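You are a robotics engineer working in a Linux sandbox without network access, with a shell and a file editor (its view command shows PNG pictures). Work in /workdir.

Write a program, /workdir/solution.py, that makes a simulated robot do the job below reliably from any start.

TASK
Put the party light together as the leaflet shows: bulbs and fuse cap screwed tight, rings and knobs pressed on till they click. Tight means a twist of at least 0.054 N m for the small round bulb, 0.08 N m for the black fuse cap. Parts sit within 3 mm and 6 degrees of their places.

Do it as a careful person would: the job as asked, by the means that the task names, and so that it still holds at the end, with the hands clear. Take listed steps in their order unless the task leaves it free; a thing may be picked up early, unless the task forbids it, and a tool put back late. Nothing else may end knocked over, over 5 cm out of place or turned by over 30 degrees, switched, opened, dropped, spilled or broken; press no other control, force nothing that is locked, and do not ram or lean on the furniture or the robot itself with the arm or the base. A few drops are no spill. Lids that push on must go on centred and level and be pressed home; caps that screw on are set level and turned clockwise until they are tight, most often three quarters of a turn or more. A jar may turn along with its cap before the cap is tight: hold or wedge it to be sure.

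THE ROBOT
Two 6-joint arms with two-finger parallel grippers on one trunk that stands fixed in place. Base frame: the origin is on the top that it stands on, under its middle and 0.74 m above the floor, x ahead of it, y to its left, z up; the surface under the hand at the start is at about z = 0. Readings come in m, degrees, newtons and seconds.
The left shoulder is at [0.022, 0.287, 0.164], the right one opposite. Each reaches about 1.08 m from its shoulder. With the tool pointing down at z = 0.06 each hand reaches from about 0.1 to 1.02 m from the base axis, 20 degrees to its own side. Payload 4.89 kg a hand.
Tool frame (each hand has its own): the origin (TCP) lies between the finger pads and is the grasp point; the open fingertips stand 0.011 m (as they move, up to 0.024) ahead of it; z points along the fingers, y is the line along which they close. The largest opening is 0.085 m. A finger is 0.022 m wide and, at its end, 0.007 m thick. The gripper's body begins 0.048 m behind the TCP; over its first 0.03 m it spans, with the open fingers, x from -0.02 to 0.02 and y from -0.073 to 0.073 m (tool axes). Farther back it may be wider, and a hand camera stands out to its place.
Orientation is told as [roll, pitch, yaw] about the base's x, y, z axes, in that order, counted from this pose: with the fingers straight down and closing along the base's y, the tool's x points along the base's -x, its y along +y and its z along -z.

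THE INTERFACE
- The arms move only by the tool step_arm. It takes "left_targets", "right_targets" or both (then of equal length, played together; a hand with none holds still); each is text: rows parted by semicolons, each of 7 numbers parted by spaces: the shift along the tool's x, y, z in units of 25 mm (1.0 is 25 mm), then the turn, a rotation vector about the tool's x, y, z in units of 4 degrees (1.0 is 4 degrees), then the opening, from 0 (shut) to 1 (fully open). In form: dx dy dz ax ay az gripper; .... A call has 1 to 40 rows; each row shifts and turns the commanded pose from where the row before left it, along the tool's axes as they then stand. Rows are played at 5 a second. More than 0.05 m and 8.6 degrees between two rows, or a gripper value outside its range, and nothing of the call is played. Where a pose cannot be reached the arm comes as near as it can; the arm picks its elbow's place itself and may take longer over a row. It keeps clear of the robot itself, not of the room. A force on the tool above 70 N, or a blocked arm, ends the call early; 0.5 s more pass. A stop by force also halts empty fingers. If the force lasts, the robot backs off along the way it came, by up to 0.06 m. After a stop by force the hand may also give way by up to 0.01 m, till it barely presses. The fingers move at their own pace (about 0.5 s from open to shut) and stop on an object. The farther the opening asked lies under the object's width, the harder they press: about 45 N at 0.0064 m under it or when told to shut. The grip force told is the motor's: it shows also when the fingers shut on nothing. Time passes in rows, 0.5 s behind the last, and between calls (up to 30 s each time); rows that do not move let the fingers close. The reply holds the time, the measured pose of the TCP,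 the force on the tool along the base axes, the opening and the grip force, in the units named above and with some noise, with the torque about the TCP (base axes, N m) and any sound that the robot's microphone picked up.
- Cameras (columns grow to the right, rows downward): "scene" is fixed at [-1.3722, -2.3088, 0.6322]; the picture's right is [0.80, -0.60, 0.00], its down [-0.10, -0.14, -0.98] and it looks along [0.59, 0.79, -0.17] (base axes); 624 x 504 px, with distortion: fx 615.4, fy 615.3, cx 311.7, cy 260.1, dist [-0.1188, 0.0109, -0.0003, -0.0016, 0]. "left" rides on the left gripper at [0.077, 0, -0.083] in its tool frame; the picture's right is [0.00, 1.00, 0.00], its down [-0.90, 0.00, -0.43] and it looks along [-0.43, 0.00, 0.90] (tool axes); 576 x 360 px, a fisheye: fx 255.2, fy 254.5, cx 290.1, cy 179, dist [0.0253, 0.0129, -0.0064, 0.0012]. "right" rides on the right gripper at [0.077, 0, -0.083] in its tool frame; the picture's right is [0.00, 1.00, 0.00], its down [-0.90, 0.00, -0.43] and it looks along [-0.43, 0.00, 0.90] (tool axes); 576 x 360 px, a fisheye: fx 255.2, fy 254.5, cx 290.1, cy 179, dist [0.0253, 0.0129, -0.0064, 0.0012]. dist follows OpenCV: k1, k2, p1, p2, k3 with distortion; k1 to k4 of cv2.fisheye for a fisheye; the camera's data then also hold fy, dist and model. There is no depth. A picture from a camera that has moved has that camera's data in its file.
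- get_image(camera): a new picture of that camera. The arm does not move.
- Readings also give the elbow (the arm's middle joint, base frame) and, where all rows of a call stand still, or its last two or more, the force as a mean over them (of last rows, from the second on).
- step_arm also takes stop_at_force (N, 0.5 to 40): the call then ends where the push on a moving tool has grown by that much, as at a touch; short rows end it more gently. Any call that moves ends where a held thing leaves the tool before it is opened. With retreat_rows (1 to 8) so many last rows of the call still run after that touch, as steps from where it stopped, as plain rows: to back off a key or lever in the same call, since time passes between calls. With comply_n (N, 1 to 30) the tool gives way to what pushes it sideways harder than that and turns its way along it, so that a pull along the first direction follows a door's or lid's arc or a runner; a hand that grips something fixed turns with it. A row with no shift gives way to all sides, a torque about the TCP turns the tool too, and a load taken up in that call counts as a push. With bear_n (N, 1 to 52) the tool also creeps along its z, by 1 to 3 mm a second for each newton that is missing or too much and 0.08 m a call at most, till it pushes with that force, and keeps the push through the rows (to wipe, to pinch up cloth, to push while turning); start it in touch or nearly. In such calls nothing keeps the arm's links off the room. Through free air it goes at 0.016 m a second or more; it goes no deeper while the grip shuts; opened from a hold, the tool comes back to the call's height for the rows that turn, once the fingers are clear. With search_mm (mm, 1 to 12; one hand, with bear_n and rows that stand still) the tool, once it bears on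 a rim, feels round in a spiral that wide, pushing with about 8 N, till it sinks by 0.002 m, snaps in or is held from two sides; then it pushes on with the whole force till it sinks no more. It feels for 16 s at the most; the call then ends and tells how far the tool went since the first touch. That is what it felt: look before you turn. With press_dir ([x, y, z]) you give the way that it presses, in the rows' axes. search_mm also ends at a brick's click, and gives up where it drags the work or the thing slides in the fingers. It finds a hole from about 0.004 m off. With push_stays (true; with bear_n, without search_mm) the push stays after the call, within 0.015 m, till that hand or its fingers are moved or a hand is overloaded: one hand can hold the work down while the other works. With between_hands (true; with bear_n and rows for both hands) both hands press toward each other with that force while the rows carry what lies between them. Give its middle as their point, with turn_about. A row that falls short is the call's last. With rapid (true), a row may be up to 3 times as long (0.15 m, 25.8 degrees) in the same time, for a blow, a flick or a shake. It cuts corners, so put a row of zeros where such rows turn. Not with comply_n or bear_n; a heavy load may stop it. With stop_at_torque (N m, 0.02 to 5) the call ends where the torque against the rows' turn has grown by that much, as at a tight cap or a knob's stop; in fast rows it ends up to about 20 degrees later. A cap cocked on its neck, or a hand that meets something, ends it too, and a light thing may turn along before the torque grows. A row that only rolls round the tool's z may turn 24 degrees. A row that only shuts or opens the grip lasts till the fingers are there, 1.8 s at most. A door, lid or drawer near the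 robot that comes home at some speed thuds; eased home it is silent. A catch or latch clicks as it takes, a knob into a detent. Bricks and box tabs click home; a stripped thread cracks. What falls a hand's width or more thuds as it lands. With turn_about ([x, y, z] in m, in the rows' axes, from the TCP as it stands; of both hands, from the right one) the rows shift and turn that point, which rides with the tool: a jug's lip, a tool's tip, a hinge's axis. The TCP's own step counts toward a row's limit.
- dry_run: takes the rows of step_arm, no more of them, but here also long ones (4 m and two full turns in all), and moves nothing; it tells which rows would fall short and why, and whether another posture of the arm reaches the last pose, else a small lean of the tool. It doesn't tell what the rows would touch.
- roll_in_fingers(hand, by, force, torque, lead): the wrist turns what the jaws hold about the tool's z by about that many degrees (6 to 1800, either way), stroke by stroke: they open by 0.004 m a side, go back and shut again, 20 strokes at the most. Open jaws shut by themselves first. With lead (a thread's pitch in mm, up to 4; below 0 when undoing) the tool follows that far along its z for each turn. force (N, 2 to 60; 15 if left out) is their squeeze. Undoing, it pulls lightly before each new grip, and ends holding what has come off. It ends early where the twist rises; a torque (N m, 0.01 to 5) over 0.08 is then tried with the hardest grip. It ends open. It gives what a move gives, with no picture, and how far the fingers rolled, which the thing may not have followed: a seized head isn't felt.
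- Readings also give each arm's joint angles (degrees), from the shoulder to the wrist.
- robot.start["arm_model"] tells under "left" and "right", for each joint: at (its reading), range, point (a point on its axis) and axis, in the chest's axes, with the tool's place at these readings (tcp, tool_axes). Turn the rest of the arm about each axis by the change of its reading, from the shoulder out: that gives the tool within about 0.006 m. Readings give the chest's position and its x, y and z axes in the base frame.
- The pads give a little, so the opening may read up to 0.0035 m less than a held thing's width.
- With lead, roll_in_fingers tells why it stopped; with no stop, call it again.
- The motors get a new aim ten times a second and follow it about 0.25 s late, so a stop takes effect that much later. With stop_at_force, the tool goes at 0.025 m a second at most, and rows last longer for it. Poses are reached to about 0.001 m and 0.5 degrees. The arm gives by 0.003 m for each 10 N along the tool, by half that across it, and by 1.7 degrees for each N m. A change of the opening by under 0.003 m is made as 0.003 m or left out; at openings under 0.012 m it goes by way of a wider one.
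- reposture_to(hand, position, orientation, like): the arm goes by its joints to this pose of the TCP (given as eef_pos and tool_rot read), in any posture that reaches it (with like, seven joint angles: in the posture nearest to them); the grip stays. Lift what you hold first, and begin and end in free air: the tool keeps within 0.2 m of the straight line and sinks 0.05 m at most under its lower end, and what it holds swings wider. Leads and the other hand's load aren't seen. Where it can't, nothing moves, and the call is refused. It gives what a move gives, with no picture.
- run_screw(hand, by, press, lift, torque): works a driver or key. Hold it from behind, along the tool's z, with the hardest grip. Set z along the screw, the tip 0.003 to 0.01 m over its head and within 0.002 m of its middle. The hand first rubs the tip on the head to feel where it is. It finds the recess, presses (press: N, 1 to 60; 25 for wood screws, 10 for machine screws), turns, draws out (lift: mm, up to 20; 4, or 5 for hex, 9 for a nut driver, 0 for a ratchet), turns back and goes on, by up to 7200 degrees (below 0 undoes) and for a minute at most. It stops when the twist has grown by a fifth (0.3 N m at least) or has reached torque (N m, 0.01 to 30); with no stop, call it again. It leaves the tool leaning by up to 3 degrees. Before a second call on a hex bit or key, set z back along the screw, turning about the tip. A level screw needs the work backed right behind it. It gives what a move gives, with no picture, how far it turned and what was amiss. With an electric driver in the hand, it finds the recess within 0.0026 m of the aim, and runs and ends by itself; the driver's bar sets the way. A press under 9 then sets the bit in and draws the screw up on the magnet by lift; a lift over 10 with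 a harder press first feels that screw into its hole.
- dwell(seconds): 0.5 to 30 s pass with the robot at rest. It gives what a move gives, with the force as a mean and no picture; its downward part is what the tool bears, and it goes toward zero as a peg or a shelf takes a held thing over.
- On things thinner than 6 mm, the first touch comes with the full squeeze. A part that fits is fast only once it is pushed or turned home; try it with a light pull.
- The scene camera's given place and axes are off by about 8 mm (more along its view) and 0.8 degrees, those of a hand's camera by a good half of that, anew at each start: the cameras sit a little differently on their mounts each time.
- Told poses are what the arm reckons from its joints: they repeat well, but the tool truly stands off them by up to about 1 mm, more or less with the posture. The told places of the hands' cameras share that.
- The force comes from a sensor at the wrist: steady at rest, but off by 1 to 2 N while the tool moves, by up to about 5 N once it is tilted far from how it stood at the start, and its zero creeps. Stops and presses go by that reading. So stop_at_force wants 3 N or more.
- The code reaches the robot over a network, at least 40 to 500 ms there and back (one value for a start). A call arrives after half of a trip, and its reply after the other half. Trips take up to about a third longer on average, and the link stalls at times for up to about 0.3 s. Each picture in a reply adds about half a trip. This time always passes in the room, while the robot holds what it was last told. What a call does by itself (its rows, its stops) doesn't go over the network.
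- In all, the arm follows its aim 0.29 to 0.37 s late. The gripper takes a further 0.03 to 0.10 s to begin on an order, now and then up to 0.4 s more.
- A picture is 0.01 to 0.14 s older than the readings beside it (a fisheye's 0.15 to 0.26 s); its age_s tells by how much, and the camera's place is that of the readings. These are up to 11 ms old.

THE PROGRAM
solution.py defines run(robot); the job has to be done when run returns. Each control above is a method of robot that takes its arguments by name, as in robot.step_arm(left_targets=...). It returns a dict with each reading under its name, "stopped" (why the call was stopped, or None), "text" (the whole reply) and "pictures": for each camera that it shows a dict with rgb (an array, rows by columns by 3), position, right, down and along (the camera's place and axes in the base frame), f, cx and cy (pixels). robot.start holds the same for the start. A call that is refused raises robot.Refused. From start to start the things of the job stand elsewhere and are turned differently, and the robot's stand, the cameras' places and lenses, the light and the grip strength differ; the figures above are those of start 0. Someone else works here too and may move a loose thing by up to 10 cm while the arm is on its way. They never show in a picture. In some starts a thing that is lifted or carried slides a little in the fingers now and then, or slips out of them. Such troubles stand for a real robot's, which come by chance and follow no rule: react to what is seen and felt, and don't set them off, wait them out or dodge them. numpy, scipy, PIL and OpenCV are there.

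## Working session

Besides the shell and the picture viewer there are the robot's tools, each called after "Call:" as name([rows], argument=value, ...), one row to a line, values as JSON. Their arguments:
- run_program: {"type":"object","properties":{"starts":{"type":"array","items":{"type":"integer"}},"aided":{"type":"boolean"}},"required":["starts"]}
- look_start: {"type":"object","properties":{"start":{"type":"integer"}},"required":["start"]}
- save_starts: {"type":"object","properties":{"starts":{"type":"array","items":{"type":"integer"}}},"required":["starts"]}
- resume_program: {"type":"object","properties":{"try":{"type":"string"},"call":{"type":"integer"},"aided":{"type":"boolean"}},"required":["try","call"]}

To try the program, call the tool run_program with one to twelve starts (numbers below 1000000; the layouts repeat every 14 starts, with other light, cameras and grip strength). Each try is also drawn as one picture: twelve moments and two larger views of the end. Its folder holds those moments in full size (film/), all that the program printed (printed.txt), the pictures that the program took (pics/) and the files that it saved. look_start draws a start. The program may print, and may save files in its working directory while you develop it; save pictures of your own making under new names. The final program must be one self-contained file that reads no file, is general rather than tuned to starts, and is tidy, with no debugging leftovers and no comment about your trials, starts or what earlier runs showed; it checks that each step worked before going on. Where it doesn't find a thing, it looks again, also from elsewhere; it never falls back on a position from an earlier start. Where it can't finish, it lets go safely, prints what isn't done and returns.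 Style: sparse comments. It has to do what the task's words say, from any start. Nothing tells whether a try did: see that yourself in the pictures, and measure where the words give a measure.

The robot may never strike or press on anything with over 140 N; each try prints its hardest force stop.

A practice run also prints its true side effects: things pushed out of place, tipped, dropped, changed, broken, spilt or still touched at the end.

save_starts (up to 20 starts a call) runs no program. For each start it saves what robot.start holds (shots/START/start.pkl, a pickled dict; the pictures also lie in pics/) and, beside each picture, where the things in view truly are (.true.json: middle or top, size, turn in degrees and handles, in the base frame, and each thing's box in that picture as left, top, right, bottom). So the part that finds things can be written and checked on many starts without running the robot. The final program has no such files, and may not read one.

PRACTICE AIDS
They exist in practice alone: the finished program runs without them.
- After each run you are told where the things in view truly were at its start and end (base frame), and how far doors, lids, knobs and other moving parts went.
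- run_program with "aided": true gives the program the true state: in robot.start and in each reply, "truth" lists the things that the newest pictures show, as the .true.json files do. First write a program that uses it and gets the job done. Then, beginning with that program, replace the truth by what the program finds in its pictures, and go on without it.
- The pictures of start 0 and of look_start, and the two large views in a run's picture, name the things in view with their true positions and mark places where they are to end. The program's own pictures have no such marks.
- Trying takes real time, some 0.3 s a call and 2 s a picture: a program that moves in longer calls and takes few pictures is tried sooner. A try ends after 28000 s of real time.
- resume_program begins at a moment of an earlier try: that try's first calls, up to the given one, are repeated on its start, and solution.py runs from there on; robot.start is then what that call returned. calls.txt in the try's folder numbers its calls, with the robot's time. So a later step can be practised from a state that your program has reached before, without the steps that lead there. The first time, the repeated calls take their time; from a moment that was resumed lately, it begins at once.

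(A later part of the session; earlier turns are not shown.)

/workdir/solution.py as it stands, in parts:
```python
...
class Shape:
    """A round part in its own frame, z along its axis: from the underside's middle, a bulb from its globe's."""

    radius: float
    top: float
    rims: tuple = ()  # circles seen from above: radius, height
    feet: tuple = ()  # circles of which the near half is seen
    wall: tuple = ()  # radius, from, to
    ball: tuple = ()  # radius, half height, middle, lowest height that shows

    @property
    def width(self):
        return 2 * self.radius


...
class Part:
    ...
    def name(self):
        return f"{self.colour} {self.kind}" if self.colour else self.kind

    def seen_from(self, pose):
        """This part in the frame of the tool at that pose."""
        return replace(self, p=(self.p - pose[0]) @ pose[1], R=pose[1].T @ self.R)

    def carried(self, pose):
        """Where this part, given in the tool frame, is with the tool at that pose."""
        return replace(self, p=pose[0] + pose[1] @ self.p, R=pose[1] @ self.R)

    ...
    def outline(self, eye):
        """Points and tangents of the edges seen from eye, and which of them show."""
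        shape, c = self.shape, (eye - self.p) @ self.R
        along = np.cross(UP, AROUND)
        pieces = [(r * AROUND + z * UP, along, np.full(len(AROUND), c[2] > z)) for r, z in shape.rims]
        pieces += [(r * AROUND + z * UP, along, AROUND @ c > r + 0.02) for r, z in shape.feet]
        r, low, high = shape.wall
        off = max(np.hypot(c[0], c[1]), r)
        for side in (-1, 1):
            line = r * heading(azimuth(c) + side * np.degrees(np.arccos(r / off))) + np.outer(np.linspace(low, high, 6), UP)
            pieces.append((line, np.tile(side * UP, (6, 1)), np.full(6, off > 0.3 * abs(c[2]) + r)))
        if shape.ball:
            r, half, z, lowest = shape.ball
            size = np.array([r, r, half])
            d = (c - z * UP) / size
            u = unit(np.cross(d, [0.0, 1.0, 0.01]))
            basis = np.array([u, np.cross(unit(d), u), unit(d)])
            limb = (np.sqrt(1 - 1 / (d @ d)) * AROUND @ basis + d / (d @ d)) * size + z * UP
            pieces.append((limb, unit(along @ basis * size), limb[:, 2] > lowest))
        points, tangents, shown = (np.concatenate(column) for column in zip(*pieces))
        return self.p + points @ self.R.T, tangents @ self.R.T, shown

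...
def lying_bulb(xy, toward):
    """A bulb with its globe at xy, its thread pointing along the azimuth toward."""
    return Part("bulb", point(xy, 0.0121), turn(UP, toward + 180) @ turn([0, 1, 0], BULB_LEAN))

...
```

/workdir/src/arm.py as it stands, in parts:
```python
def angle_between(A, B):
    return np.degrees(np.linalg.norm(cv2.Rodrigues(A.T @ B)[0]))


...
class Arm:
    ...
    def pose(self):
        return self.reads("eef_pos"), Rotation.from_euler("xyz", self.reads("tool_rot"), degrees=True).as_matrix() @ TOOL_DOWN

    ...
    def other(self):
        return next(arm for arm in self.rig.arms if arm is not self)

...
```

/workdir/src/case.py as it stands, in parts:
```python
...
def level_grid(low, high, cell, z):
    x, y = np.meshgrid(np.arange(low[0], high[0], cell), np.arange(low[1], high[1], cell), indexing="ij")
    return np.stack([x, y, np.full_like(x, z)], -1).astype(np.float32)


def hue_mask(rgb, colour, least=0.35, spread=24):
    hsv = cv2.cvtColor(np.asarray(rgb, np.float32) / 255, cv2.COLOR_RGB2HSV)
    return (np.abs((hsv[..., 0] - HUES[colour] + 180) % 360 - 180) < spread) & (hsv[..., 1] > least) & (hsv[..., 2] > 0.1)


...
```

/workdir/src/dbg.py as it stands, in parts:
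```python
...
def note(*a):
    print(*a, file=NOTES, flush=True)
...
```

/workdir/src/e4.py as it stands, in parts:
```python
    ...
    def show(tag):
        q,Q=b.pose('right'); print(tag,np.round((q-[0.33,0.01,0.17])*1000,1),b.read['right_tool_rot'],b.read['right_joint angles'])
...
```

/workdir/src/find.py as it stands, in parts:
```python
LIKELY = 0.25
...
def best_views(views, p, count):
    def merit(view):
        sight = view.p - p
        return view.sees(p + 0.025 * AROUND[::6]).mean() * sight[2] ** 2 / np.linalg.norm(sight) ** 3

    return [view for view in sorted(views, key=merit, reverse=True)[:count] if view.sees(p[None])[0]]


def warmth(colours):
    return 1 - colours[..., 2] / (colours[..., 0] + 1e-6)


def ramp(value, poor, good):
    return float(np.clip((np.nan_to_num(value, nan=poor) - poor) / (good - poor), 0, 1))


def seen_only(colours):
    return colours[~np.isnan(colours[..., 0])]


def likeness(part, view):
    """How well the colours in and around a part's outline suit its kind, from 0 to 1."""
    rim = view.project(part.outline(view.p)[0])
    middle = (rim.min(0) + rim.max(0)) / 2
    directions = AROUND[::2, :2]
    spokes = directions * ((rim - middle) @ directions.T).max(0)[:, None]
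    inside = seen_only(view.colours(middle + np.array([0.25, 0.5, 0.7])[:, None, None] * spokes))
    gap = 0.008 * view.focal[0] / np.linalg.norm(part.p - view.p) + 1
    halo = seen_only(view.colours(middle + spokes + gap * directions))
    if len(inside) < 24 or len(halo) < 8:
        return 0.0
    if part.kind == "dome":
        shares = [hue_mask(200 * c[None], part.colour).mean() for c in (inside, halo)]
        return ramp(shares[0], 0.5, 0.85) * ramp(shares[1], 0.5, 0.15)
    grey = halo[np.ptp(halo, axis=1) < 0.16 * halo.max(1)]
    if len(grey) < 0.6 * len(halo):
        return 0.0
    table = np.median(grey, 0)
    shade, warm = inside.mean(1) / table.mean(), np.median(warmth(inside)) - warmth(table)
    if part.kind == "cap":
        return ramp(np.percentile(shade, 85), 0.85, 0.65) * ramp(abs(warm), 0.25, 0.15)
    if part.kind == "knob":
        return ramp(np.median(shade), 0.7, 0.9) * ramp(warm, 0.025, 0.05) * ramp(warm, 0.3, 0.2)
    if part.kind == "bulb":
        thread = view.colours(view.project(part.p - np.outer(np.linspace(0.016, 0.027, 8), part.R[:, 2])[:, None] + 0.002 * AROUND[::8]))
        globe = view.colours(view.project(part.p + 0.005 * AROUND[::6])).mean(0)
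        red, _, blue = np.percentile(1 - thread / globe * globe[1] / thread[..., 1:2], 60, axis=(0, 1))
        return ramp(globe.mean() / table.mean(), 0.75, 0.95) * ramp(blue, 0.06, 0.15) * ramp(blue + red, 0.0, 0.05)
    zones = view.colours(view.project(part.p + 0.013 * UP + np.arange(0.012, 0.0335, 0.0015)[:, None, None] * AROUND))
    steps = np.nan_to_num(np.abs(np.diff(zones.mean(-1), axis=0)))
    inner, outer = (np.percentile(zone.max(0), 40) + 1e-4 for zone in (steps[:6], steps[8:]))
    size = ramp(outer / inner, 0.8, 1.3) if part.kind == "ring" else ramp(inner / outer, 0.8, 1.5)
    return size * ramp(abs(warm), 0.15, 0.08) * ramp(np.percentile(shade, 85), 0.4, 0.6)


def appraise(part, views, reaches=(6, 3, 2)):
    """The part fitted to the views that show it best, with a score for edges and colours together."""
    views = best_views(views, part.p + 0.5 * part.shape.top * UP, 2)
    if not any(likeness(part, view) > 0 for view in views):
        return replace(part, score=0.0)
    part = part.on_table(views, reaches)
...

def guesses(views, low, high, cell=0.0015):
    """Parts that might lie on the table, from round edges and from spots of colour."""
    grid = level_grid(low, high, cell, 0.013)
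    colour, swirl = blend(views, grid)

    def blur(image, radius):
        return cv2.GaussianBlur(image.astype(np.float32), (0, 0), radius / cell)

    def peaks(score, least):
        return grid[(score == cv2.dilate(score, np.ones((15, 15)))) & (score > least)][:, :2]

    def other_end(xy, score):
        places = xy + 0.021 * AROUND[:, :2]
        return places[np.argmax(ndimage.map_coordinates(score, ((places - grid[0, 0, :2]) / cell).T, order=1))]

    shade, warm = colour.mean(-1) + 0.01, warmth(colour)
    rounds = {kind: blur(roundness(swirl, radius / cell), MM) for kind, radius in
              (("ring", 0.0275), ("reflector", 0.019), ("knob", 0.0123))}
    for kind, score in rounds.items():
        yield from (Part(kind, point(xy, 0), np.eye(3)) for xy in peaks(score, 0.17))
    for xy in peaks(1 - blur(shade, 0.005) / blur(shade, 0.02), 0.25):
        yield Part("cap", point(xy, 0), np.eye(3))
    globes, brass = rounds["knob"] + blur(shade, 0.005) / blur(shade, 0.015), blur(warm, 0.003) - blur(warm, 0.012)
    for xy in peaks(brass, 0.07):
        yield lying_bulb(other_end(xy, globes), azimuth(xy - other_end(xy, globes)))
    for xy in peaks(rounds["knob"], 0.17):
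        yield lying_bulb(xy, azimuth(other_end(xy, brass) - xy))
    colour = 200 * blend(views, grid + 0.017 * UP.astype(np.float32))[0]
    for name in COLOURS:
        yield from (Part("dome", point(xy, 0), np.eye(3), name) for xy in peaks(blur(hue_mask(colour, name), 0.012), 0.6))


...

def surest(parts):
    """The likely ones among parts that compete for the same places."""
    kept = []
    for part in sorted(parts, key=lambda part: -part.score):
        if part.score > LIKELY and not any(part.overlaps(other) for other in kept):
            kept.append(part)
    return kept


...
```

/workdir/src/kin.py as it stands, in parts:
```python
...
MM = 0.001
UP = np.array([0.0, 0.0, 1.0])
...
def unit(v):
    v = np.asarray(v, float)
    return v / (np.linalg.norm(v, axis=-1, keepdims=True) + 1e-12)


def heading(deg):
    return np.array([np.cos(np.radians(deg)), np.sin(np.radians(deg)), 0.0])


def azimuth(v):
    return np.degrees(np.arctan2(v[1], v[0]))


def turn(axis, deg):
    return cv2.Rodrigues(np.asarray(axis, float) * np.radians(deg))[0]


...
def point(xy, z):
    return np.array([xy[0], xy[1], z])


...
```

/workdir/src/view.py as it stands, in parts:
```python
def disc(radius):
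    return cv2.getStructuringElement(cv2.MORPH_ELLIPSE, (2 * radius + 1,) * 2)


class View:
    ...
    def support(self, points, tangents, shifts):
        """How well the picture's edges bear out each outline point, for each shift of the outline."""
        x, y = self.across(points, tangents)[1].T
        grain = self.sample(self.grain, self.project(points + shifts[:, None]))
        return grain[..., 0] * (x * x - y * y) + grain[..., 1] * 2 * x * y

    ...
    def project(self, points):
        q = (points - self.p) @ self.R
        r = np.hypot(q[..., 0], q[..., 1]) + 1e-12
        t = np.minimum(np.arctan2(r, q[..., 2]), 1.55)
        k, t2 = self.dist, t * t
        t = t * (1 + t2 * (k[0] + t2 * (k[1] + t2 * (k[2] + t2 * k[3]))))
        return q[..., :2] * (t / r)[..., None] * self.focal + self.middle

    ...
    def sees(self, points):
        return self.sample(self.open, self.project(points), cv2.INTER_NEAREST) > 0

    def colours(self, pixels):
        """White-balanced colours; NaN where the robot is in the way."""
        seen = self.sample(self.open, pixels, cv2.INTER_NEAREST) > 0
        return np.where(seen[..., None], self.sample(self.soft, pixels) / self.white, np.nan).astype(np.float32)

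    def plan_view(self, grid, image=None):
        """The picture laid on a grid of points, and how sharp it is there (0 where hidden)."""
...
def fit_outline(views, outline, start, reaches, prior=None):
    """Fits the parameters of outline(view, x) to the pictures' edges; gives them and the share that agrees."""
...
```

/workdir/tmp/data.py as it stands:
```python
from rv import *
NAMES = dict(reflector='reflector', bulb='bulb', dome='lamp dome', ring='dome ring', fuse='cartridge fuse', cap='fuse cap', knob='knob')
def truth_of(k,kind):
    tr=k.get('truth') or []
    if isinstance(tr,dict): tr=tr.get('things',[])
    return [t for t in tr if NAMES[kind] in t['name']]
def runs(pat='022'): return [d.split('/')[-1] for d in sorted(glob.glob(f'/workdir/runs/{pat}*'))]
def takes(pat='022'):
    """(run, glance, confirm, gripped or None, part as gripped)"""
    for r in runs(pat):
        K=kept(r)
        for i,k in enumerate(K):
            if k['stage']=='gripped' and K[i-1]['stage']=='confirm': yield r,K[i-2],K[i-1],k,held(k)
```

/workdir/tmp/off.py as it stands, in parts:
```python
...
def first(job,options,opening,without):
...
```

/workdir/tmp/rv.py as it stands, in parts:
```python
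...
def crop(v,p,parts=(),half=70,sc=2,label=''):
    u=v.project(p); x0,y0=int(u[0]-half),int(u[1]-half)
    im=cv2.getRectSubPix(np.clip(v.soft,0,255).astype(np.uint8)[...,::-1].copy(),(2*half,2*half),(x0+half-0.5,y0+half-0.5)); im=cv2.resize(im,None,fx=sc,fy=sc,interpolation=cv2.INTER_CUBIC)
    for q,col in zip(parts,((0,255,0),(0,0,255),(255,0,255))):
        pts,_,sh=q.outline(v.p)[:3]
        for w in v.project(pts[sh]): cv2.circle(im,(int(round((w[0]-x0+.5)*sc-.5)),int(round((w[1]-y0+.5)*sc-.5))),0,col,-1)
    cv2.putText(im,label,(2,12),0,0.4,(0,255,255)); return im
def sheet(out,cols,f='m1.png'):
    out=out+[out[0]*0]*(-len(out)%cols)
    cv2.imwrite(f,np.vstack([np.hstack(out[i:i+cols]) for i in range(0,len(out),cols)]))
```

```bash
cd /workdir && cp -r src src_old && cat > src/parts.py <<'EOF'


@dataclass(frozen=True)
class Shape:
    """A round part in its own frame, z along its axis: from the underside's middle, a bulb from its globe's."""

    radius: float
    top: float
    wall: tuple  # radius, from, to
    circles: tuple  # radius, height, and the end that it shows from: 1 the top, -1 the underside
    ball: tuple = ()  # radius, half height, middle, lowest height that shows
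    tilts: tuple = (0, 90, 180)  # of its axis, in the ways that it can rest on the table

    @property
    def width(self):
        return 2 * self.radius


SHAPES = {
    "reflector": Shape(0.0187, 0.014, (0.0185, 0.002, 0.012),
                       ((0.0188, 0.014, 1), (0.0104, 0.0022, 1), (0.0185, 0.0, -1), (0.0104, 0.0, -1))),
    "bulb": Shape(0.0122, 0.012, (0.0053, -0.027, -0.016), ((0.005, -0.0285, -1),), (0.0122, 0.012, 0.0, -0.007), (77,)),
    "dome": Shape(0.0232, 0.052, (0.0232, 0.012, 0.032), ((0.026, 0.001, -1),), (0.0232, 0.019, 0.033, 0.033), (0, 94)),
    "ring": Shape(0.0296, 0.013, (0.0296, 0.002, 0.011),
                  ((0.0292, 0.013, 1), (0.024, 0.0125, 1), (0.0296, 0.0, -1), (0.0265, 0.0, -1))),
    "fuse": Shape(0.0031, 0.032, (0.0031, 0.003, 0.031), ((0.0031, 0.032, 1), (0.0031, 0.0, -1)), (), (90,)),
    "cap": Shape(0.0124, 0.023, (0.0124, 0.002, 0.02), ((0.012, 0.0225, 1), (0.0122, 0.0, -1))),
    "knob": Shape(0.0125, 0.0175, (0.0125, 0.002, 0.015), ((0.0124, 0.0173, 1), (0.0125, 0.0, -1))),
}
FUSE_FOOT, BLOCK_TOP = 0.005, 0.0165
AROUND = np.array([heading(a) for a in np.arange(0, 360, 7.5)])


@dataclass(eq=False)
class Part:
    kind: str
    p: np.ndarray
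    R: np.ndarray
    colour: str = None
    score: float = 0.0

    @property
    def shape(self):
        return SHAPES[self.kind]

    @property
    def name(self):
        return f"{self.colour} {self.kind}" if self.colour else self.kind

    @property
    def axis(self):
        return self.R[:, 2]

    @property
    def middle(self):
        return self.p if self.kind == "bulb" else self.p + 0.5 * self.shape.top * self.axis

    @property
    def lies(self):
        return abs(self.axis[2]) < 0.7

    @property
    def is_upset(self):
        """Whether it rests otherwise than it was laid out."""
        return self.kind != "bulb" and self.axis[2] < 0.7

    @property
    def height(self):
        return self.middle[2] + (self.shape.radius if self.lies else 0.5 * self.shape.top)

    def seen_from(self, pose):
        """This part in the frame of the tool at that pose."""
        return replace(self, p=(self.p - pose[0]) @ pose[1], R=pose[1].T @ self.R)

    def carried(self, pose):
        """Where this part, given in the tool frame, is with the tool at that pose."""
        return replace(self, p=pose[0] + pose[1] @ self.p, R=pose[1] @ self.R)

    def balls(self):
        if self.kind == "bulb":
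            return np.array([[*self.p, 0.0125], [*(self.p - 0.022 * self.axis), 0.008]])
        out = max(0.5 * self.shape.top - self.shape.radius, 0.0)
        return np.array([[*(self.middle + along * self.axis), self.shape.radius] for along in (-out, out)])

    def overlaps(self, other):
        return any(np.linalg.norm((a - b)[:2]) < 0.85 * (a[3] + b[3]) for a in self.balls() for b in other.balls())

    def outline(self, eye):
        """Points and tangents of the edges seen from eye, and which of them show."""
        shape, c = self.shape, (eye - self.p) @ self.R
        along = np.cross(UP, AROUND)
        pieces = []
        for r, z, end in shape.circles:
            ring, shown = r * AROUND + z * UP, np.full(len(AROUND), (c[2] - z) * end > 0)
            if r > 0.92 * shape.wall[0]:
                shown |= AROUND @ c > r + 0.02
            else:
                mouth = ring + (c - ring) * ((end > 0) * shape.top - z) / (c[2] - z)
                shown &= np.hypot(mouth[:, 0], mouth[:, 1]) < 0.95 * shape.radius
            every = 1 if r > 0.01 else 2
            pieces.append((ring[::every], along[::every], shown[::every]))
        r, low, high = shape.wall
        off, n = max(np.hypot(c[0], c[1]), r), int((high - low) / 0.002) + 2
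        for side in (-1, 1):
            line = r * heading(azimuth(c) + side * np.degrees(np.arccos(r / off))) + np.outer(np.linspace(low, high, n), UP)
            pieces.append((line, np.tile(side * UP, (n, 1)), np.full(n, off > 0.3 * abs(c[2]) + r)))
        if shape.ball:
            r, half, z, lowest = shape.ball
            size = np.array([r, r, half])
            d = (c - z * UP) / size
            u = unit(np.cross(d, [0.0, 1.0, 0.01]))
            basis = np.array([u, np.cross(unit(d), u), unit(d)])
            limb = (np.sqrt(1 - 1 / (d @ d)) * AROUND @ basis + d / (d @ d)) * size + z * UP
            pieces.append((limb, unit(along @ basis * size), limb[:, 2] > lowest))
        points, tangents, shown = (np.concatenate(column) for column in zip(*pieces))
        points = self.p + points @ self.R.T
        return points, tangents @ self.R.T, shown & (points[:, 2] > self.floor - 0.002)

    @property
    def floor(self):
        return BLOCK_TOP + 0.002 if self.kind == "fuse" and not self.lies else 0.0

    def swept(self, views, reach, step=MM):
        """This part, shifted within reach to where the pictures' edges bear it out best, and the evidence for it."""
        shifts = level_grid([-reach] * 2, [reach + step / 2] * 2, step, 0.0).reshape(-1, 3)
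        evidence = np.zeros(len(shifts))
        for view in views:
            points, tangents, shown = self.outline(view.p)
            shown &= view.sees(points)
            if shown.any():
                evidence += (view.support(points[shown], tangents[shown], shifts) - 0.25).sum(1)
        return replace(self, p=self.p + shifts[np.argmax(evidence)]), evidence.max()

    def fitted(self, views, reaches=(3, 2)):
        """This part, shifted and turned on the table till its outline matches the pictures."""
        def moved(x):
            R = turn(UP, np.degrees(x[2]) * self.lies)
            return replace(self, p=self.middle + point(x, 0.0) + R @ (self.p - self.middle), R=R @ self.R)

        def outline(view, x):
            points, tangents, shown = moved(x).outline(view.p)
            return points, tangents, np.zeros(len(shown)), shown

        x, score = fit_outline(views, outline, np.zeros(3), reaches, np.array([0.01, 0.01, 0.05]))
        return replace(moved(x), score=score)


def resting(kind, xy, tilt=0.0, toward=0.0, colour=None):
    """A part on the table with its middle at xy and its axis tilted toward that azimuth."""
    shape, R = SHAPES[kind], turn(UP, toward) @ turn([0, 1, 0], tilt)
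    part = Part(kind, np.zeros(3), R, colour)
    height = shape.radius + 0.001 * (kind == "dome") if part.lies else 0.5 * shape.top
    return replace(part, p=point(xy, height) - part.middle)


def lying_bulb(xy, toward):
    """A bulb with its globe at xy, its thread pointing along the azimuth toward."""
    return resting("bulb", xy, SHAPES["bulb"].tilts[0], toward + 180)
EOF
cat > tmp/t6.py <<'EOF'
from data import *
def thread_swing(part, view):
    side = unit(np.cross(UP, part.axis))
    angles = np.arange(-30, 30.1, 1.0)
    out = -np.cos(np.radians(angles))[:, None] * part.axis + np.sin(np.radians(angles))[:, None] * side
    points = part.p + np.linspace(0.017, 0.026, 10)[:, None, None] * out
    c = view.colours(view.project(points))
    brass = np.nan_to_num(warmth(c)).mean(0)
    w = np.clip((brass - np.percentile(brass, 12)) / max(np.ptp(brass), 1e-3) - 0.3, 0, 0.25)
    return angles @ w / w.sum(), np.ptp(brass), w.sum() / 0.25
E=[]
for r,a,b,g,p in takes('02[12]'):
    if p.kind!='bulb': continue
    T=truth_of(g,'bulb')
    if not T: continue
    t=min(T,key=lambda t:np.linalg.norm(t['centre']-p.p))
    if np.linalg.norm(t['centre']-p.p)>0.015: continue
    err=(t['yaw']-90-azimuth(p.axis)+45)%90-45
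    row=[err]
    for k in (a,b,g):
        s,pt,w=thread_swing(p,view(k)); row+=[err+s]
    E.append(row+[pt,w,t['tilt']])
E=np.array(E); np.set_printoptions(suppress=True,linewidth=200); print(len(E),np.round(np.sqrt((E[:,:4]**2).mean(0)),1),np.round(np.abs(E[:,:4]).max(0),1)); print(np.round(E[np.abs(E[:,[0,2,3]]).max(1)>3.5],2))
EOF
cd tmp && python3 t6.py
```

```text
48 [3.1 1.5 1.4 1.3] [11.8  5.7  5.9  5.3]
[[-6.87 -0.34 -1.03 -1.32  0.37 24.8  77.  ]
 [-8.31 -0.72 -2.23 -3.25  0.37 24.42 77.  ]
 [ 6.34  5.72  5.9  -2.42  0.4  38.17 77.  ]
 [ 5.43  1.82  0.02  0.78  0.35 29.61 77.  ]
 [11.77  1.25  0.06 -0.04  0.31 30.21 77.  ]
 [ 6.75 -0.08  0.7   0.74  0.31 28.68 77.  ]
 [ 0.38 -1.04  0.64  5.34  0.32 38.46 77.  ]
 [ 6.51 -0.7  -0.04  1.24  0.36 29.34 77.  ]]
```

```bash
cd /workdir/tmp && cat > t7.py <<'EOF'
exec(open('t6.py').read().split('E=[]')[0])
out=[]
for r,a,b,g,p in takes('02[12]'):
    if p.kind!='bulb': continue
    T=truth_of(g,'bulb')
    if not T: continue
    t=min(T,key=lambda t:np.linalg.norm(t['centre']-p.p))
    if np.linalg.norm(t['centre']-p.p)>0.015: continue
    err=(t['yaw']-90-azimuth(p.axis)+45)%90-45
    e=[err+thread_swing(p,view(k))[0] for k in (b,g)]
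    if np.abs(e).max()>2.2:
        for k,x in zip((b,g),e):
            s=thread_swing(p,view(k))[0]
            out.append(crop(view(k),p.p-0.012*p.axis,[replace(p,R=turn(UP,err)@p.R),replace(p,R=turn(UP,-s)@p.R)],45,2,f'{r[-3:]} {x:.1f}'))
sheet(out[:16],6)
EOF
python3 t7.py
```

```text
(no output)
```

View /workdir/tmp/m1.png

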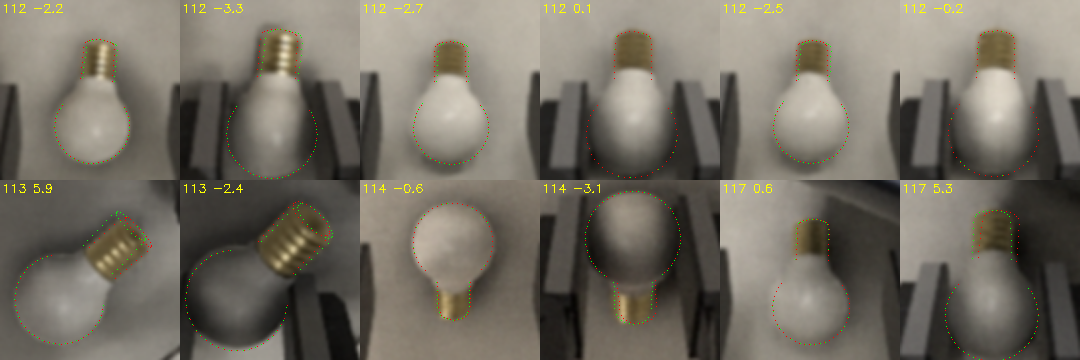

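```bash
cd /workdir && python3 - <<'EOF'
import re
s=open('src/find.py').read()
a=s.index('def likeness'); b=s.index('def guesses')
s=s[:a]+'''def likeness(part, view):
    """How well the colours in and around a part's outline suit its kind, from 0 to 1."""
    if part.kind == "fuse":
        return 1.0
    rim = view.project(part.outline(view.p)[0])
    middle = (rim.min(0) + rim.max(0)) / 2
    directions = AROUND[::2, :2]
    spokes = directions * ((rim - middle) @ directions.T).max(0)[:, None]
    inside = seen_only(view.colours(middle + np.array([0.25, 0.5, 0.7])[:, None, None] * spokes))
    gap = 0.008 * view.focal[0] / np.linalg.norm(part.p - view.p) + 1
    halo = seen_only(view.colours(middle + spokes + gap * directions))
    if len(inside) < 24 or len(halo) < 8:
        return 0.0
    if part.kind == "dome":
        shares = [hue_mask(200 * c[None], part.colour).mean() for c in (inside, halo)]
        return ramp(shares[0], 0.5, 0.85) * ramp(shares[1], 0.5, 0.15)
    grey = halo[np.ptp(halo, axis=1) < 0.16 * halo.max(1)]
    if len(grey) < 0.6 * len(halo):
        return 0.0
    table = np.median(grey, 0)
    shade, warm = inside.mean(1) / table.mean(), np.median(warmth(inside)) - warmth(table)
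    if part.kind == "cap":
        return ramp(np.percentile(shade, 85), 0.85, 0.65) * ramp(abs(warm), 0.25, 0.15)
    if part.kind == "knob":
        return ramp(np.median(shade), 0.7, 0.9) * ramp(warm, 0.025, 0.05) * ramp(warm, 0.3, 0.2)
    if part.kind == "bulb":
        thread = view.colours(view.project(part.p - np.outer(np.linspace(0.016, 0.027, 8), part.axis)[:, None] + 0.002 * AROUND[::8]))
        globe = view.colours(view.project(part.p + 0.005 * AROUND[::6])).mean(0)
        red, _, blue = np.percentile(1 - thread / globe * globe[1] / thread[..., 1:2], 60, axis=(0, 1))
        return ramp(globe.mean() / table.mean(), 0.75, 0.95) * ramp(blue, 0.06, 0.15) * ramp(blue + red, 0.0, 0.05)
    chrome = ramp(abs(warm), 0.15, 0.08) * ramp(np.percentile(shade, 85), 0.4, 0.6)
    if part.is_upset:
        return chrome
    zones = view.colours(view.project(part.p + 0.013 * UP + np.arange(0.012, 0.0335, 0.0015)[:, None, None] * AROUND))
    steps = np.nan_to_num(np.abs(np.diff(zones.mean(-1), axis=0)))
    inner, outer = (np.percentile(zone.max(0), 40) + 1e-4 for zone in (steps[:6], steps[8:]))
    return chrome * (ramp(outer / inner, 0.8, 1.3) if part.kind == "ring" else ramp(inner / outer, 0.8, 1.5))


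def on_brass(bulb, views):
    """The bulb, turned about its globe till its thread lies on the brass in the pictures."""
    angles, swings = np.arange(-30, 31), []
    threads = np.array([turn(UP, angle) @ -bulb.axis for angle in angles])
    for view in views:
        colours = view.colours(view.project(bulb.p + np.linspace(0.017, 0.026, 10)[:, None, None] * threads))
        brass = np.nan_to_num((colours[..., 0] - colours[..., 2]) / (colours[..., 0] + 0.15)).mean(0)
        if np.ptp(brass) > 0.08:
            weights = np.clip((brass - np.percentile(brass, 12)) / np.ptp(brass) - 0.3, 1e-9, 0.25)
            swings.append(np.average(angles, weights=weights))
    return replace(bulb, R=turn(UP, np.mean(swings or 0.0)) @ bulb.R)


def appraise(part, views, reach=0.008, count=2):
    """The part fitted to the views that show it best, with a score for edges and colours together."""
    views = best_views(views, part.middle, count)
    if not any(likeness(part, view) > 0 for view in views):
        return replace(part, score=0.0)
    part = part.swept(views, reach)[0]
    if part.kind == "bulb":
        part = on_brass(on_brass(part, views).fitted(views), views)
    else:
        part = part.fitted(views)
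    edges = part.score if part.kind in ("ring", "reflector") else min(1.6 * part.score, 0.3 + 0.7 * part.score)
    return replace(part, score=edges * np.mean([likeness(part, view) for view in views]))


def recognise(kind, colour, xy, views):
    """The part near xy, in whichever of its ways of resting suits the pictures best."""
    poses = [resting(kind, xy, tilt, toward, colour) for tilt in SHAPES[kind].tilts
             for toward in (range(0, 360, 10) if tilt % 180 else [0])]
    rough = sorted((part.swept(views, 0.036, 0.0015) for part in poses), key=lambda found: -found[1])
    likely = [part for rank, (part, _) in enumerate(rough) if rank < 8 or not part.lies]
    fits = [appraise(part, views, 0.002, len(views)) for part in likely]
    for part in fits:  #D
        note(f"      {part.name} tilt {np.degrees(np.arccos(np.clip(part.axis[2], -1, 1))):.0f} to {azimuth(part.axis):.0f} {np.round(part.middle, 4)} {part.score:.2f} {part.swept(views, 0.0)[1]:.1f}")  #D
    return max(fits, key=lambda part: (part.score > LIKELY, part.swept(views, 0.0)[1]))


'''+s[b:]
s=s.replace('''Part(kind, point(xy, 0), np.eye(3)) for xy''','''resting(kind, xy) for xy''').replace('''Part("cap", point(xy, 0), np.eye(3))''','''resting("cap", xy)''').replace('''Part("dome", point(xy, 0), np.eye(3), name)''','''resting("dome", xy, colour=name)''')
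s=s.replace('''def surest(''','''def novelty(views, earlier, grid):
    """The share of the views that see something at each point where the same views saw something else earlier."""
    changed, total = 0.0, 1e-4
    for view, old in zip(views, earlier):
        (now, sharp), (then, was_sharp) = view.plan_view(grid), old.plan_view(grid)
        now, then = (rgb / np.float32(white) for rgb, white in ((now, view.white), (then, old.white)))
        beyond = np.maximum(now - cv2.dilate(then, disc(1)), cv2.erode(then, disc(1)) - now).max(-1)
        weight = np.minimum(sharp, was_sharp) ** 2
        changed = changed + weight * (beyond > 0.05) * (view.plan_view(grid, view.bare)[0] == 0)
        total = total + weight
    return changed / total


def summits(grid, score, least, apart):
    """The grid's places where the score peaks, highest first."""
    tops = (score == cv2.dilate(score, disc(apart))) & (score > least)
    return list(grid[tops][np.argsort(-score[tops]), :2])


def surest(''')
s=s.replace('''    def peaks(score, least):
        return grid[(score == cv2.dilate(score, np.ones((15, 15)))) & (score > least)][:, :2]
''','''    def peaks(score, least):
        return summits(grid, score, least, 8)
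''')
open('src/find.py','w').write(s)
EOF
cat > tmp/t8.py <<'EOF'
from data import *
import collections,time
S=collections.defaultdict(list); rng=np.random.default_rng(0); t0=time.time(); bad=[]
for r,a,b,g,p in takes('02[12]'):
    if p.R[2,2]<0.99 and p.kind!='bulb': continue
    T=truth_of(b,p.kind)+truth_of(a,p.kind)
    mid=p.p+p.R[:,2]*(-0.0085 if p.kind=='bulb' else p.shape.top/2)
    true=p
    if T:
        t=min(T,key=lambda t:np.linalg.norm(t['centre']-mid))
        if np.linalg.norm(t['centre']-mid)<0.015:
            if p.kind=='bulb':
                true=replace(p,R=turn(UP,(t['yaw']-90-azimuth(p.axis)+45)%90-45)@p.R); mid=true.p-0.0085*true.axis
            true=replace(true,p=true.p+(t['centre']-mid)*[1,1,0])
    true=replace(true,p=point(true.p,{'bulb':0.0122,'fuse':FUSE_FOOT}.get(p.kind,0)))
    for n,k,off in (('glance',a,0.006),('hover',b,0.003)):
        v=view(k); q=replace(true,p=true.p+off*heading(rng.uniform(0,360)))
        if p.kind=='bulb': q=replace(q,R=turn(UP,rng.uniform(-10,10))@q.R)
        s=appraise(q,[v],0.008 if n=='glance' else 0.005)
        e=np.linalg.norm((s.p-true.p)[:2])*1000
        S[p.kind,n].append((e,s.score,angle_between(s.R,true.R)))
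        if e>2 or s.score<0.3: bad.append(crop(v,true.middle,[true,s],60,1,f'{r[-3:]}{n[0]} {e:.1f} {s.score:.2f}'))
for k,E in sorted(S.items()):
    E=np.array(E); print(k,len(E),'err',np.round(np.percentile(E[:,0],[50,90,100]),1),'score',np.round(np.percentile(E[:,1],[0,10,50]),2),'ang',np.round(np.percentile(E[:,2],[50,100]),1))
print(time.time()-t0,len(bad)); sheet(bad[:40],8)
EOF
cd tmp && python3 t8.py
```

```text
('bulb', 'glance') 52 err [1.2 6.  6. ] score [0.   0.   0.77] ang [0.8 8.7]
('bulb', 'hover') 52 err [0.9 2.3 5.3] score [0.   0.6  0.75] ang [0.6 9.5]
('cap', 'glance') 5 err [0.3 0.5 0.5] score [0.82 0.84 0.88] ang [0. 0.]
('cap', 'hover') 5 err [0.3 0.5 0.6] score [0.83 0.83 0.84] ang [0. 0.]
('dome', 'glance') 34 err [0.5 1.4 1.6] score [0.6  0.69 0.96] ang [0. 0.]
('dome', 'hover') 34 err [0.6 1.3 2. ] score [0.64 0.67 0.83] ang [0. 0.]
('fuse', 'glance') 5 err [1.  1.4 1.6] score [0.71 0.72 0.77] ang [0. 0.]
('fuse', 'hover') 5 err [1.3 1.8 1.9] score [0.51 0.55 0.64] ang [0. 0.]
('knob', 'glance') 10 err [0.8 1.3 2.2] score [0.81 0.81 0.85] ang [0. 0.]
('knob', 'hover') 10 err [0.5 1.1 2. ] score [0.44 0.58 0.64] ang [0. 0.]
('reflector', 'glance') 50 err [0.7 1.4 2.1] score [0.55 0.59 0.66] ang [0. 0.]
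('reflector', 'hover') 50 err [0.8 1.4 1.9] score [0.45 0.53 0.68] ang [0. 0.]
('ring', 'glance') 29 err [0.6 1.1 1.3] score [0.47 0.6  0.78] ang [0. 0.]
('ring', 'hover') 29 err [0.5 1.  1.1] score [0.41 0.53 0.66] ang [0. 0.]
20.083144426345825 28
```

View /workdir/tmp/m1.png

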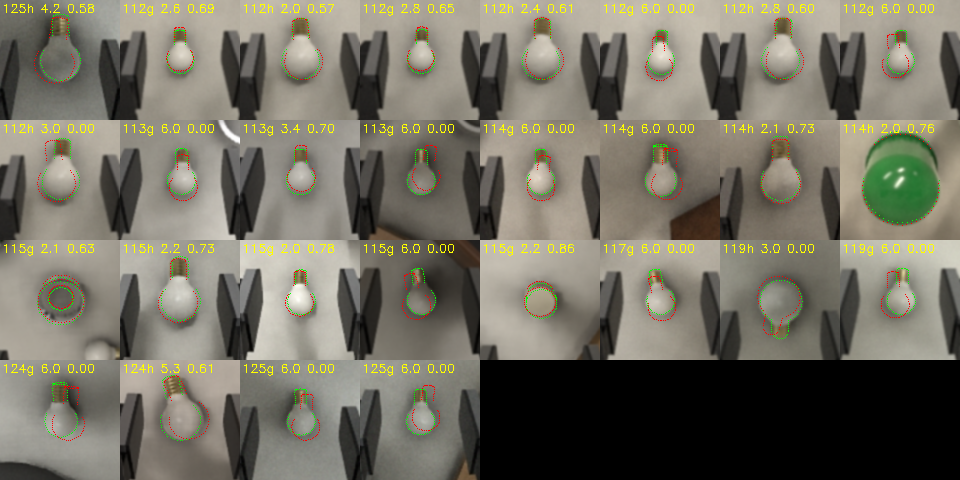

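```bash
cd /workdir && python3 - <<'EOF'
s=open('src/find.py').read()
a=s.index('    if not any(likeness(part, view) > 0 for view in views):'); b=s.index('    edges = part.score')
s=s[:a]+'''    swings = range(-15, 16, 5) if part.lies else [0]
    part = max((part.turned(swing).swept(views, reach) for swing in swings), key=lambda found: found[1])[0]
    if not any(likeness(part, view) > 0 for view in views):
        return replace(part, score=0.0)
    part = part.fitted(views)
    if part.kind == "bulb":
        part = on_brass(part, views)
'''+s[b:]
s=s.replace("return replace(bulb, R=turn(UP, np.mean(swings or 0.0)) @ bulb.R)","return bulb.turned(np.mean(swings or 0.0))")
open('src/find.py','w').write(s)
s=open('src/parts.py').read()
s=s.replace('''    def balls(self):''','''    def turned(self, degrees, shift=0.0):
        R = turn(UP, degrees)
        return replace(self, p=self.middle + shift + R @ (self.p - self.middle), R=R @ self.R)

    def balls(self):''')
s=s.replace('''            R = turn(UP, np.degrees(x[2]) * self.lies)
            return replace(self, p=self.middle + point(x, 0.0) + R @ (self.p - self.middle), R=R @ self.R)
''','''            return self.turned(np.degrees(x[2]) * self.lies, point(x, 0.0))
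''')
open('src/parts.py','w').write(s)
s=open('tmp/t8.py').read()
s=s.replace("for n,k,off in (('glance',a,0.006),('hover',b,0.003)):","for n,k,off in (('glance',a,0.006),('hover',b,0.003),('both',b,0.003)):").replace("s=appraise(q,[v],","s=appraise(q,[v,view(a)] if n=='both' else [v],")
open('tmp/t8.py','w').write(s)
EOF
cd tmp && python3 t8.py
```

```text
('bulb', 'both') 52 err [0.7 1.8 3.4] score [0.48 0.64 0.77] ang [0.6 3.9]
('bulb', 'glance') 52 err [0.8 1.7 2.8] score [0.61 0.68 0.81] ang [0.6 3.3]
('bulb', 'hover') 52 err [0.8 1.7 3.5] score [0.3  0.66 0.74] ang [0.5 4.1]
('cap', 'both') 5 err [0.3 0.5 0.6] score [0.82 0.84 0.86] ang [0. 0.]
('cap', 'glance') 5 err [0.3 0.5 0.5] score [0.83 0.84 0.87] ang [0. 0.]
('cap', 'hover') 5 err [0.3 0.5 0.6] score [0.83 0.83 0.83] ang [0. 0.]
('dome', 'both') 34 err [0.6 1.3 1.5] score [0.61 0.67 0.89] ang [0. 0.]
('dome', 'glance') 34 err [0.6 1.3 1.6] score [0.63 0.69 0.96] ang [0. 0.]
('dome', 'hover') 34 err [0.6 1.3 2.1] score [0.64 0.68 0.82] ang [0. 0.]
('fuse', 'both') 5 err [0.7 1.2 1.2] score [0.64 0.64 0.75] ang [0. 0.]
('fuse', 'glance') 5 err [0.7 1.1 1.1] score [0.71 0.72 0.74] ang [0. 0.]
('fuse', 'hover') 5 err [1.3 3.8 5. ] score [0.6  0.63 0.68] ang [0. 0.]
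('knob', 'both') 10 err [0.5 1.  2.1] score [0.61 0.62 0.74] ang [0. 0.]
('knob', 'glance') 10 err [0.7 1.2 2.2] score [0.8  0.81 0.85] ang [0. 0.]
('knob', 'hover') 10 err [0.4 0.9 2. ] score [0.44 0.58 0.63] ang [0. 0.]
('reflector', 'both') 50 err [0.8 1.4 2.1] score [0.48 0.57 0.67] ang [0. 0.]
('reflector', 'glance') 50 err [0.8 1.4 2.2] score [0.52 0.58 0.66] ang [0. 0.]
('reflector', 'hover') 50 err [0.8 1.4 1.9] score [0.46 0.54 0.68] ang [0. 0.]
('ring', 'both') 29 err [0.5 1.1 1.2] score [0.42 0.57 0.69] ang [0. 0.]
('ring', 'glance') 29 err [0.6 1.1 1.3] score [0.46 0.58 0.77] ang [0. 0.]
('ring', 'hover') 29 err [0.5 1.  1.1] score [0.39 0.52 0.66] ang [0. 0.]
39.38355731964111 17
```

```bash
cd /workdir/runs && cat 02[2345]*/log.txt | grep -v -E '^(left_|right_|chest|time|##|left joints|right joints|fingers rolled|strokes|head pan)' | sed -E 's/-?[0-9]+(\.[0-9]+)?/N/g' | cut -c1-230 | sort | uniq -c | sort -rn | head -32; cat 022*/notes.txt | grep -E '^   case' | awk '{print $NF}' | sort -n | awk '{a[NR]=$1} END{print NR, a[1], a[2], a[3], a[int(NR*0.01)], a[int(NR*0.05)], a[int(NR*0.5)]}'
```

```text
   1490 taken
    284 stops so far: N
    284 hardest press of base, trunk or arm so far: N N
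    166 stopped in row N (right hand): the force on the tool changed by as much as was asked; the commanded pose now lies on the row's line, as far along as the tool got
     78 stopped in row N (left hand): the force on the tool changed by as much as was asked; the commanded pose now lies on the row's line, as far along as the tool got
     38 the left tool went since the first touch: [N, N, N]
     34 stopped: the twist at the wrist rose to the torque asked for
     30 heard: snap
     28 the right tool went since the first touch: [N, N, N]
     23 stopped in row N (right hand): it sank and bears again, or is held from two sides; the commanded pose is now the measured one
     18 stopped in row N (left hand): it sank and bears again, or is held from two sides; the commanded pose is now the measured one
     13 stopped in row N (right hand): the held thing left the tool; the commanded pose is now the measured one
      4 the right wrist leant on something, up to N N
      4 stopped in row N (right hand): the arm was blocked (hand on something outside); the commanded pose is now the measured one
      4 right hand out of reach, approached as far as the arm can: row N (row N: the arm would meet the other arm; short by N m and N degrees)
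      2 stopped in row N (left hand): the held thing left the tool; the commanded pose is now the measured one
      2 left hand out of reach, approached as far as the arm can: row N (row N: the arm would meet the other arm; short by N m and N degrees)
      2 heard: thud
427 0.60 0.62 0.64 0.67 0.80 0.95
```

```bash
cd /workdir/runs && for f in 02[1-5]*/notes.txt; do n=$(grep -c "left the tool" $f); [ $n != 0 ] && echo "$f $n" && grep -E "^(==|take)|left the tool|thud|LOST" $f | grep -B2 -A1 -E "left the tool" | cut -c1-110 | head -12; done 2>/dev/null | head -70
```

```text
022_start113/notes.txt 3
== ring red t=1075.7 call 374
take ring [ 0.562 -0.233  0.   ] right (0, 0)
   [402 step] stopped in row 3 (right hand): the held thing left the tool; the commanded pose is now the measu
== ring yellow t=1145.0 call 405
take ring [ 0.338 -0.18   0.   ] right (75, 0)
   [431 step] stopped in row 3 (right hand): the held thing left the tool; the commanded pose is now the measu
== ring green t=1200.0 call 434
--
== ring blue t=1257.9 call 463
take ring [ 0.378 -0.1    0.   ] right (15, 0)
   [489 step] stopped in row 2 (right hand): the held thing left the tool; the commanded pose is now the measu
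== fuse None t=1310.5 call 492
022_start114/notes.txt 4
== ring red t=964.2 call 366
take ring [ 0.132 -0.568  0.   ] right (-75, 25)
   [394 step] stopped in row 3 (right hand): the held thing left the tool; the commanded pose is now the measu
== ring yellow t=1026.2 call 397
take ring [ 0.454 -0.097  0.   ] right (30, 0)
   [423 step] stopped in row 3 (right hand): the held thing left the tool; the commanded pose is now the measu
== ring green t=1072.8 call 426
take ring [ 0.341 -0.38   0.   ] right (-15, 0)
take ring [ 0.151 -0.171  0.   ] right (-30, 0)
   [497 step] stopped in row 3 (right hand): the held thing left the tool; the commanded pose is now the measu
== ring blue t=1252.7 call 500
take ring [ 0.472 -0.556  0.   ] right (-105, 0)
022_start115/notes.txt 2
== ring yellow t=1131.4 call 441
take ring [ 0.083 -0.181  0.   ] right (75, 12)
   [467 step] stopped in row 3 (right hand): the held thing left the tool; the commanded pose is now the measu
== ring green t=1179.0 call 470
--
== ring blue t=1232.5 call 499
take ring [ 0.446 -0.303  0.   ] right (-90, 0)
   [525 step] stopped in row 3 (right hand): the held thing left the tool; the commanded pose is now the measu
== fuse None t=1279.3 call 528
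022_start117/notes.txt 2
== ring green t=1636.4 call 562
take ring [ 0.346 -0.133  0.   ] right (30, 0)
   [588 step] hardest press of base, trunk or arm so far: 246 N | stops so far: 4 | stopped in row 3 (right ha
== ring blue t=1696.3 call 591
take ring [0.094 0.08  0.   ] right (-15, 0)
take ring [ 0.15 -0.11  0.  ] left (-60, 0)
   [634 step] hardest press of base, trunk or arm so far: 246 N | stops so far: 4 | stopped in row 3 (left han
== fuse None t=1808.3 call 637
022_start119/notes.txt 3
== ring red t=1139.0 call 378
take ring [ 0.507 -0.259  0.   ] right (0, 0)
   [405 step] stopped in row 3 (right hand): the held thing left the tool; the commanded pose is now the measu
== ring yellow t=1202.8 call 408
take ring [ 0.25 -0.44  0.  ] right (-165, -15)
   [434 step] stopped in row 2 (right hand): the held thing left the tool; the commanded pose is now the measu
== ring green t=1258.7 call 437
take ring [ 0.034 -0.094  0.   ] right (75, 0)
   [463 step] stopped in row 2 (right hand): the held thing left the tool; the commanded pose is now the measu
== ring blue t=1314.0 call 466
022_start124/notes.txt 1
== dome blue t=1016.3 call 398
take blue dome [0.43  0.467 0.   ] left (30, 0)
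   [409 step] head pan, tilt: [4.7, 61.3] | heard: thud | stopped in row 5 (left hand): the held thing left th
   LOST 0.0404 at [0.4147 0.4113 0.162 ]
```

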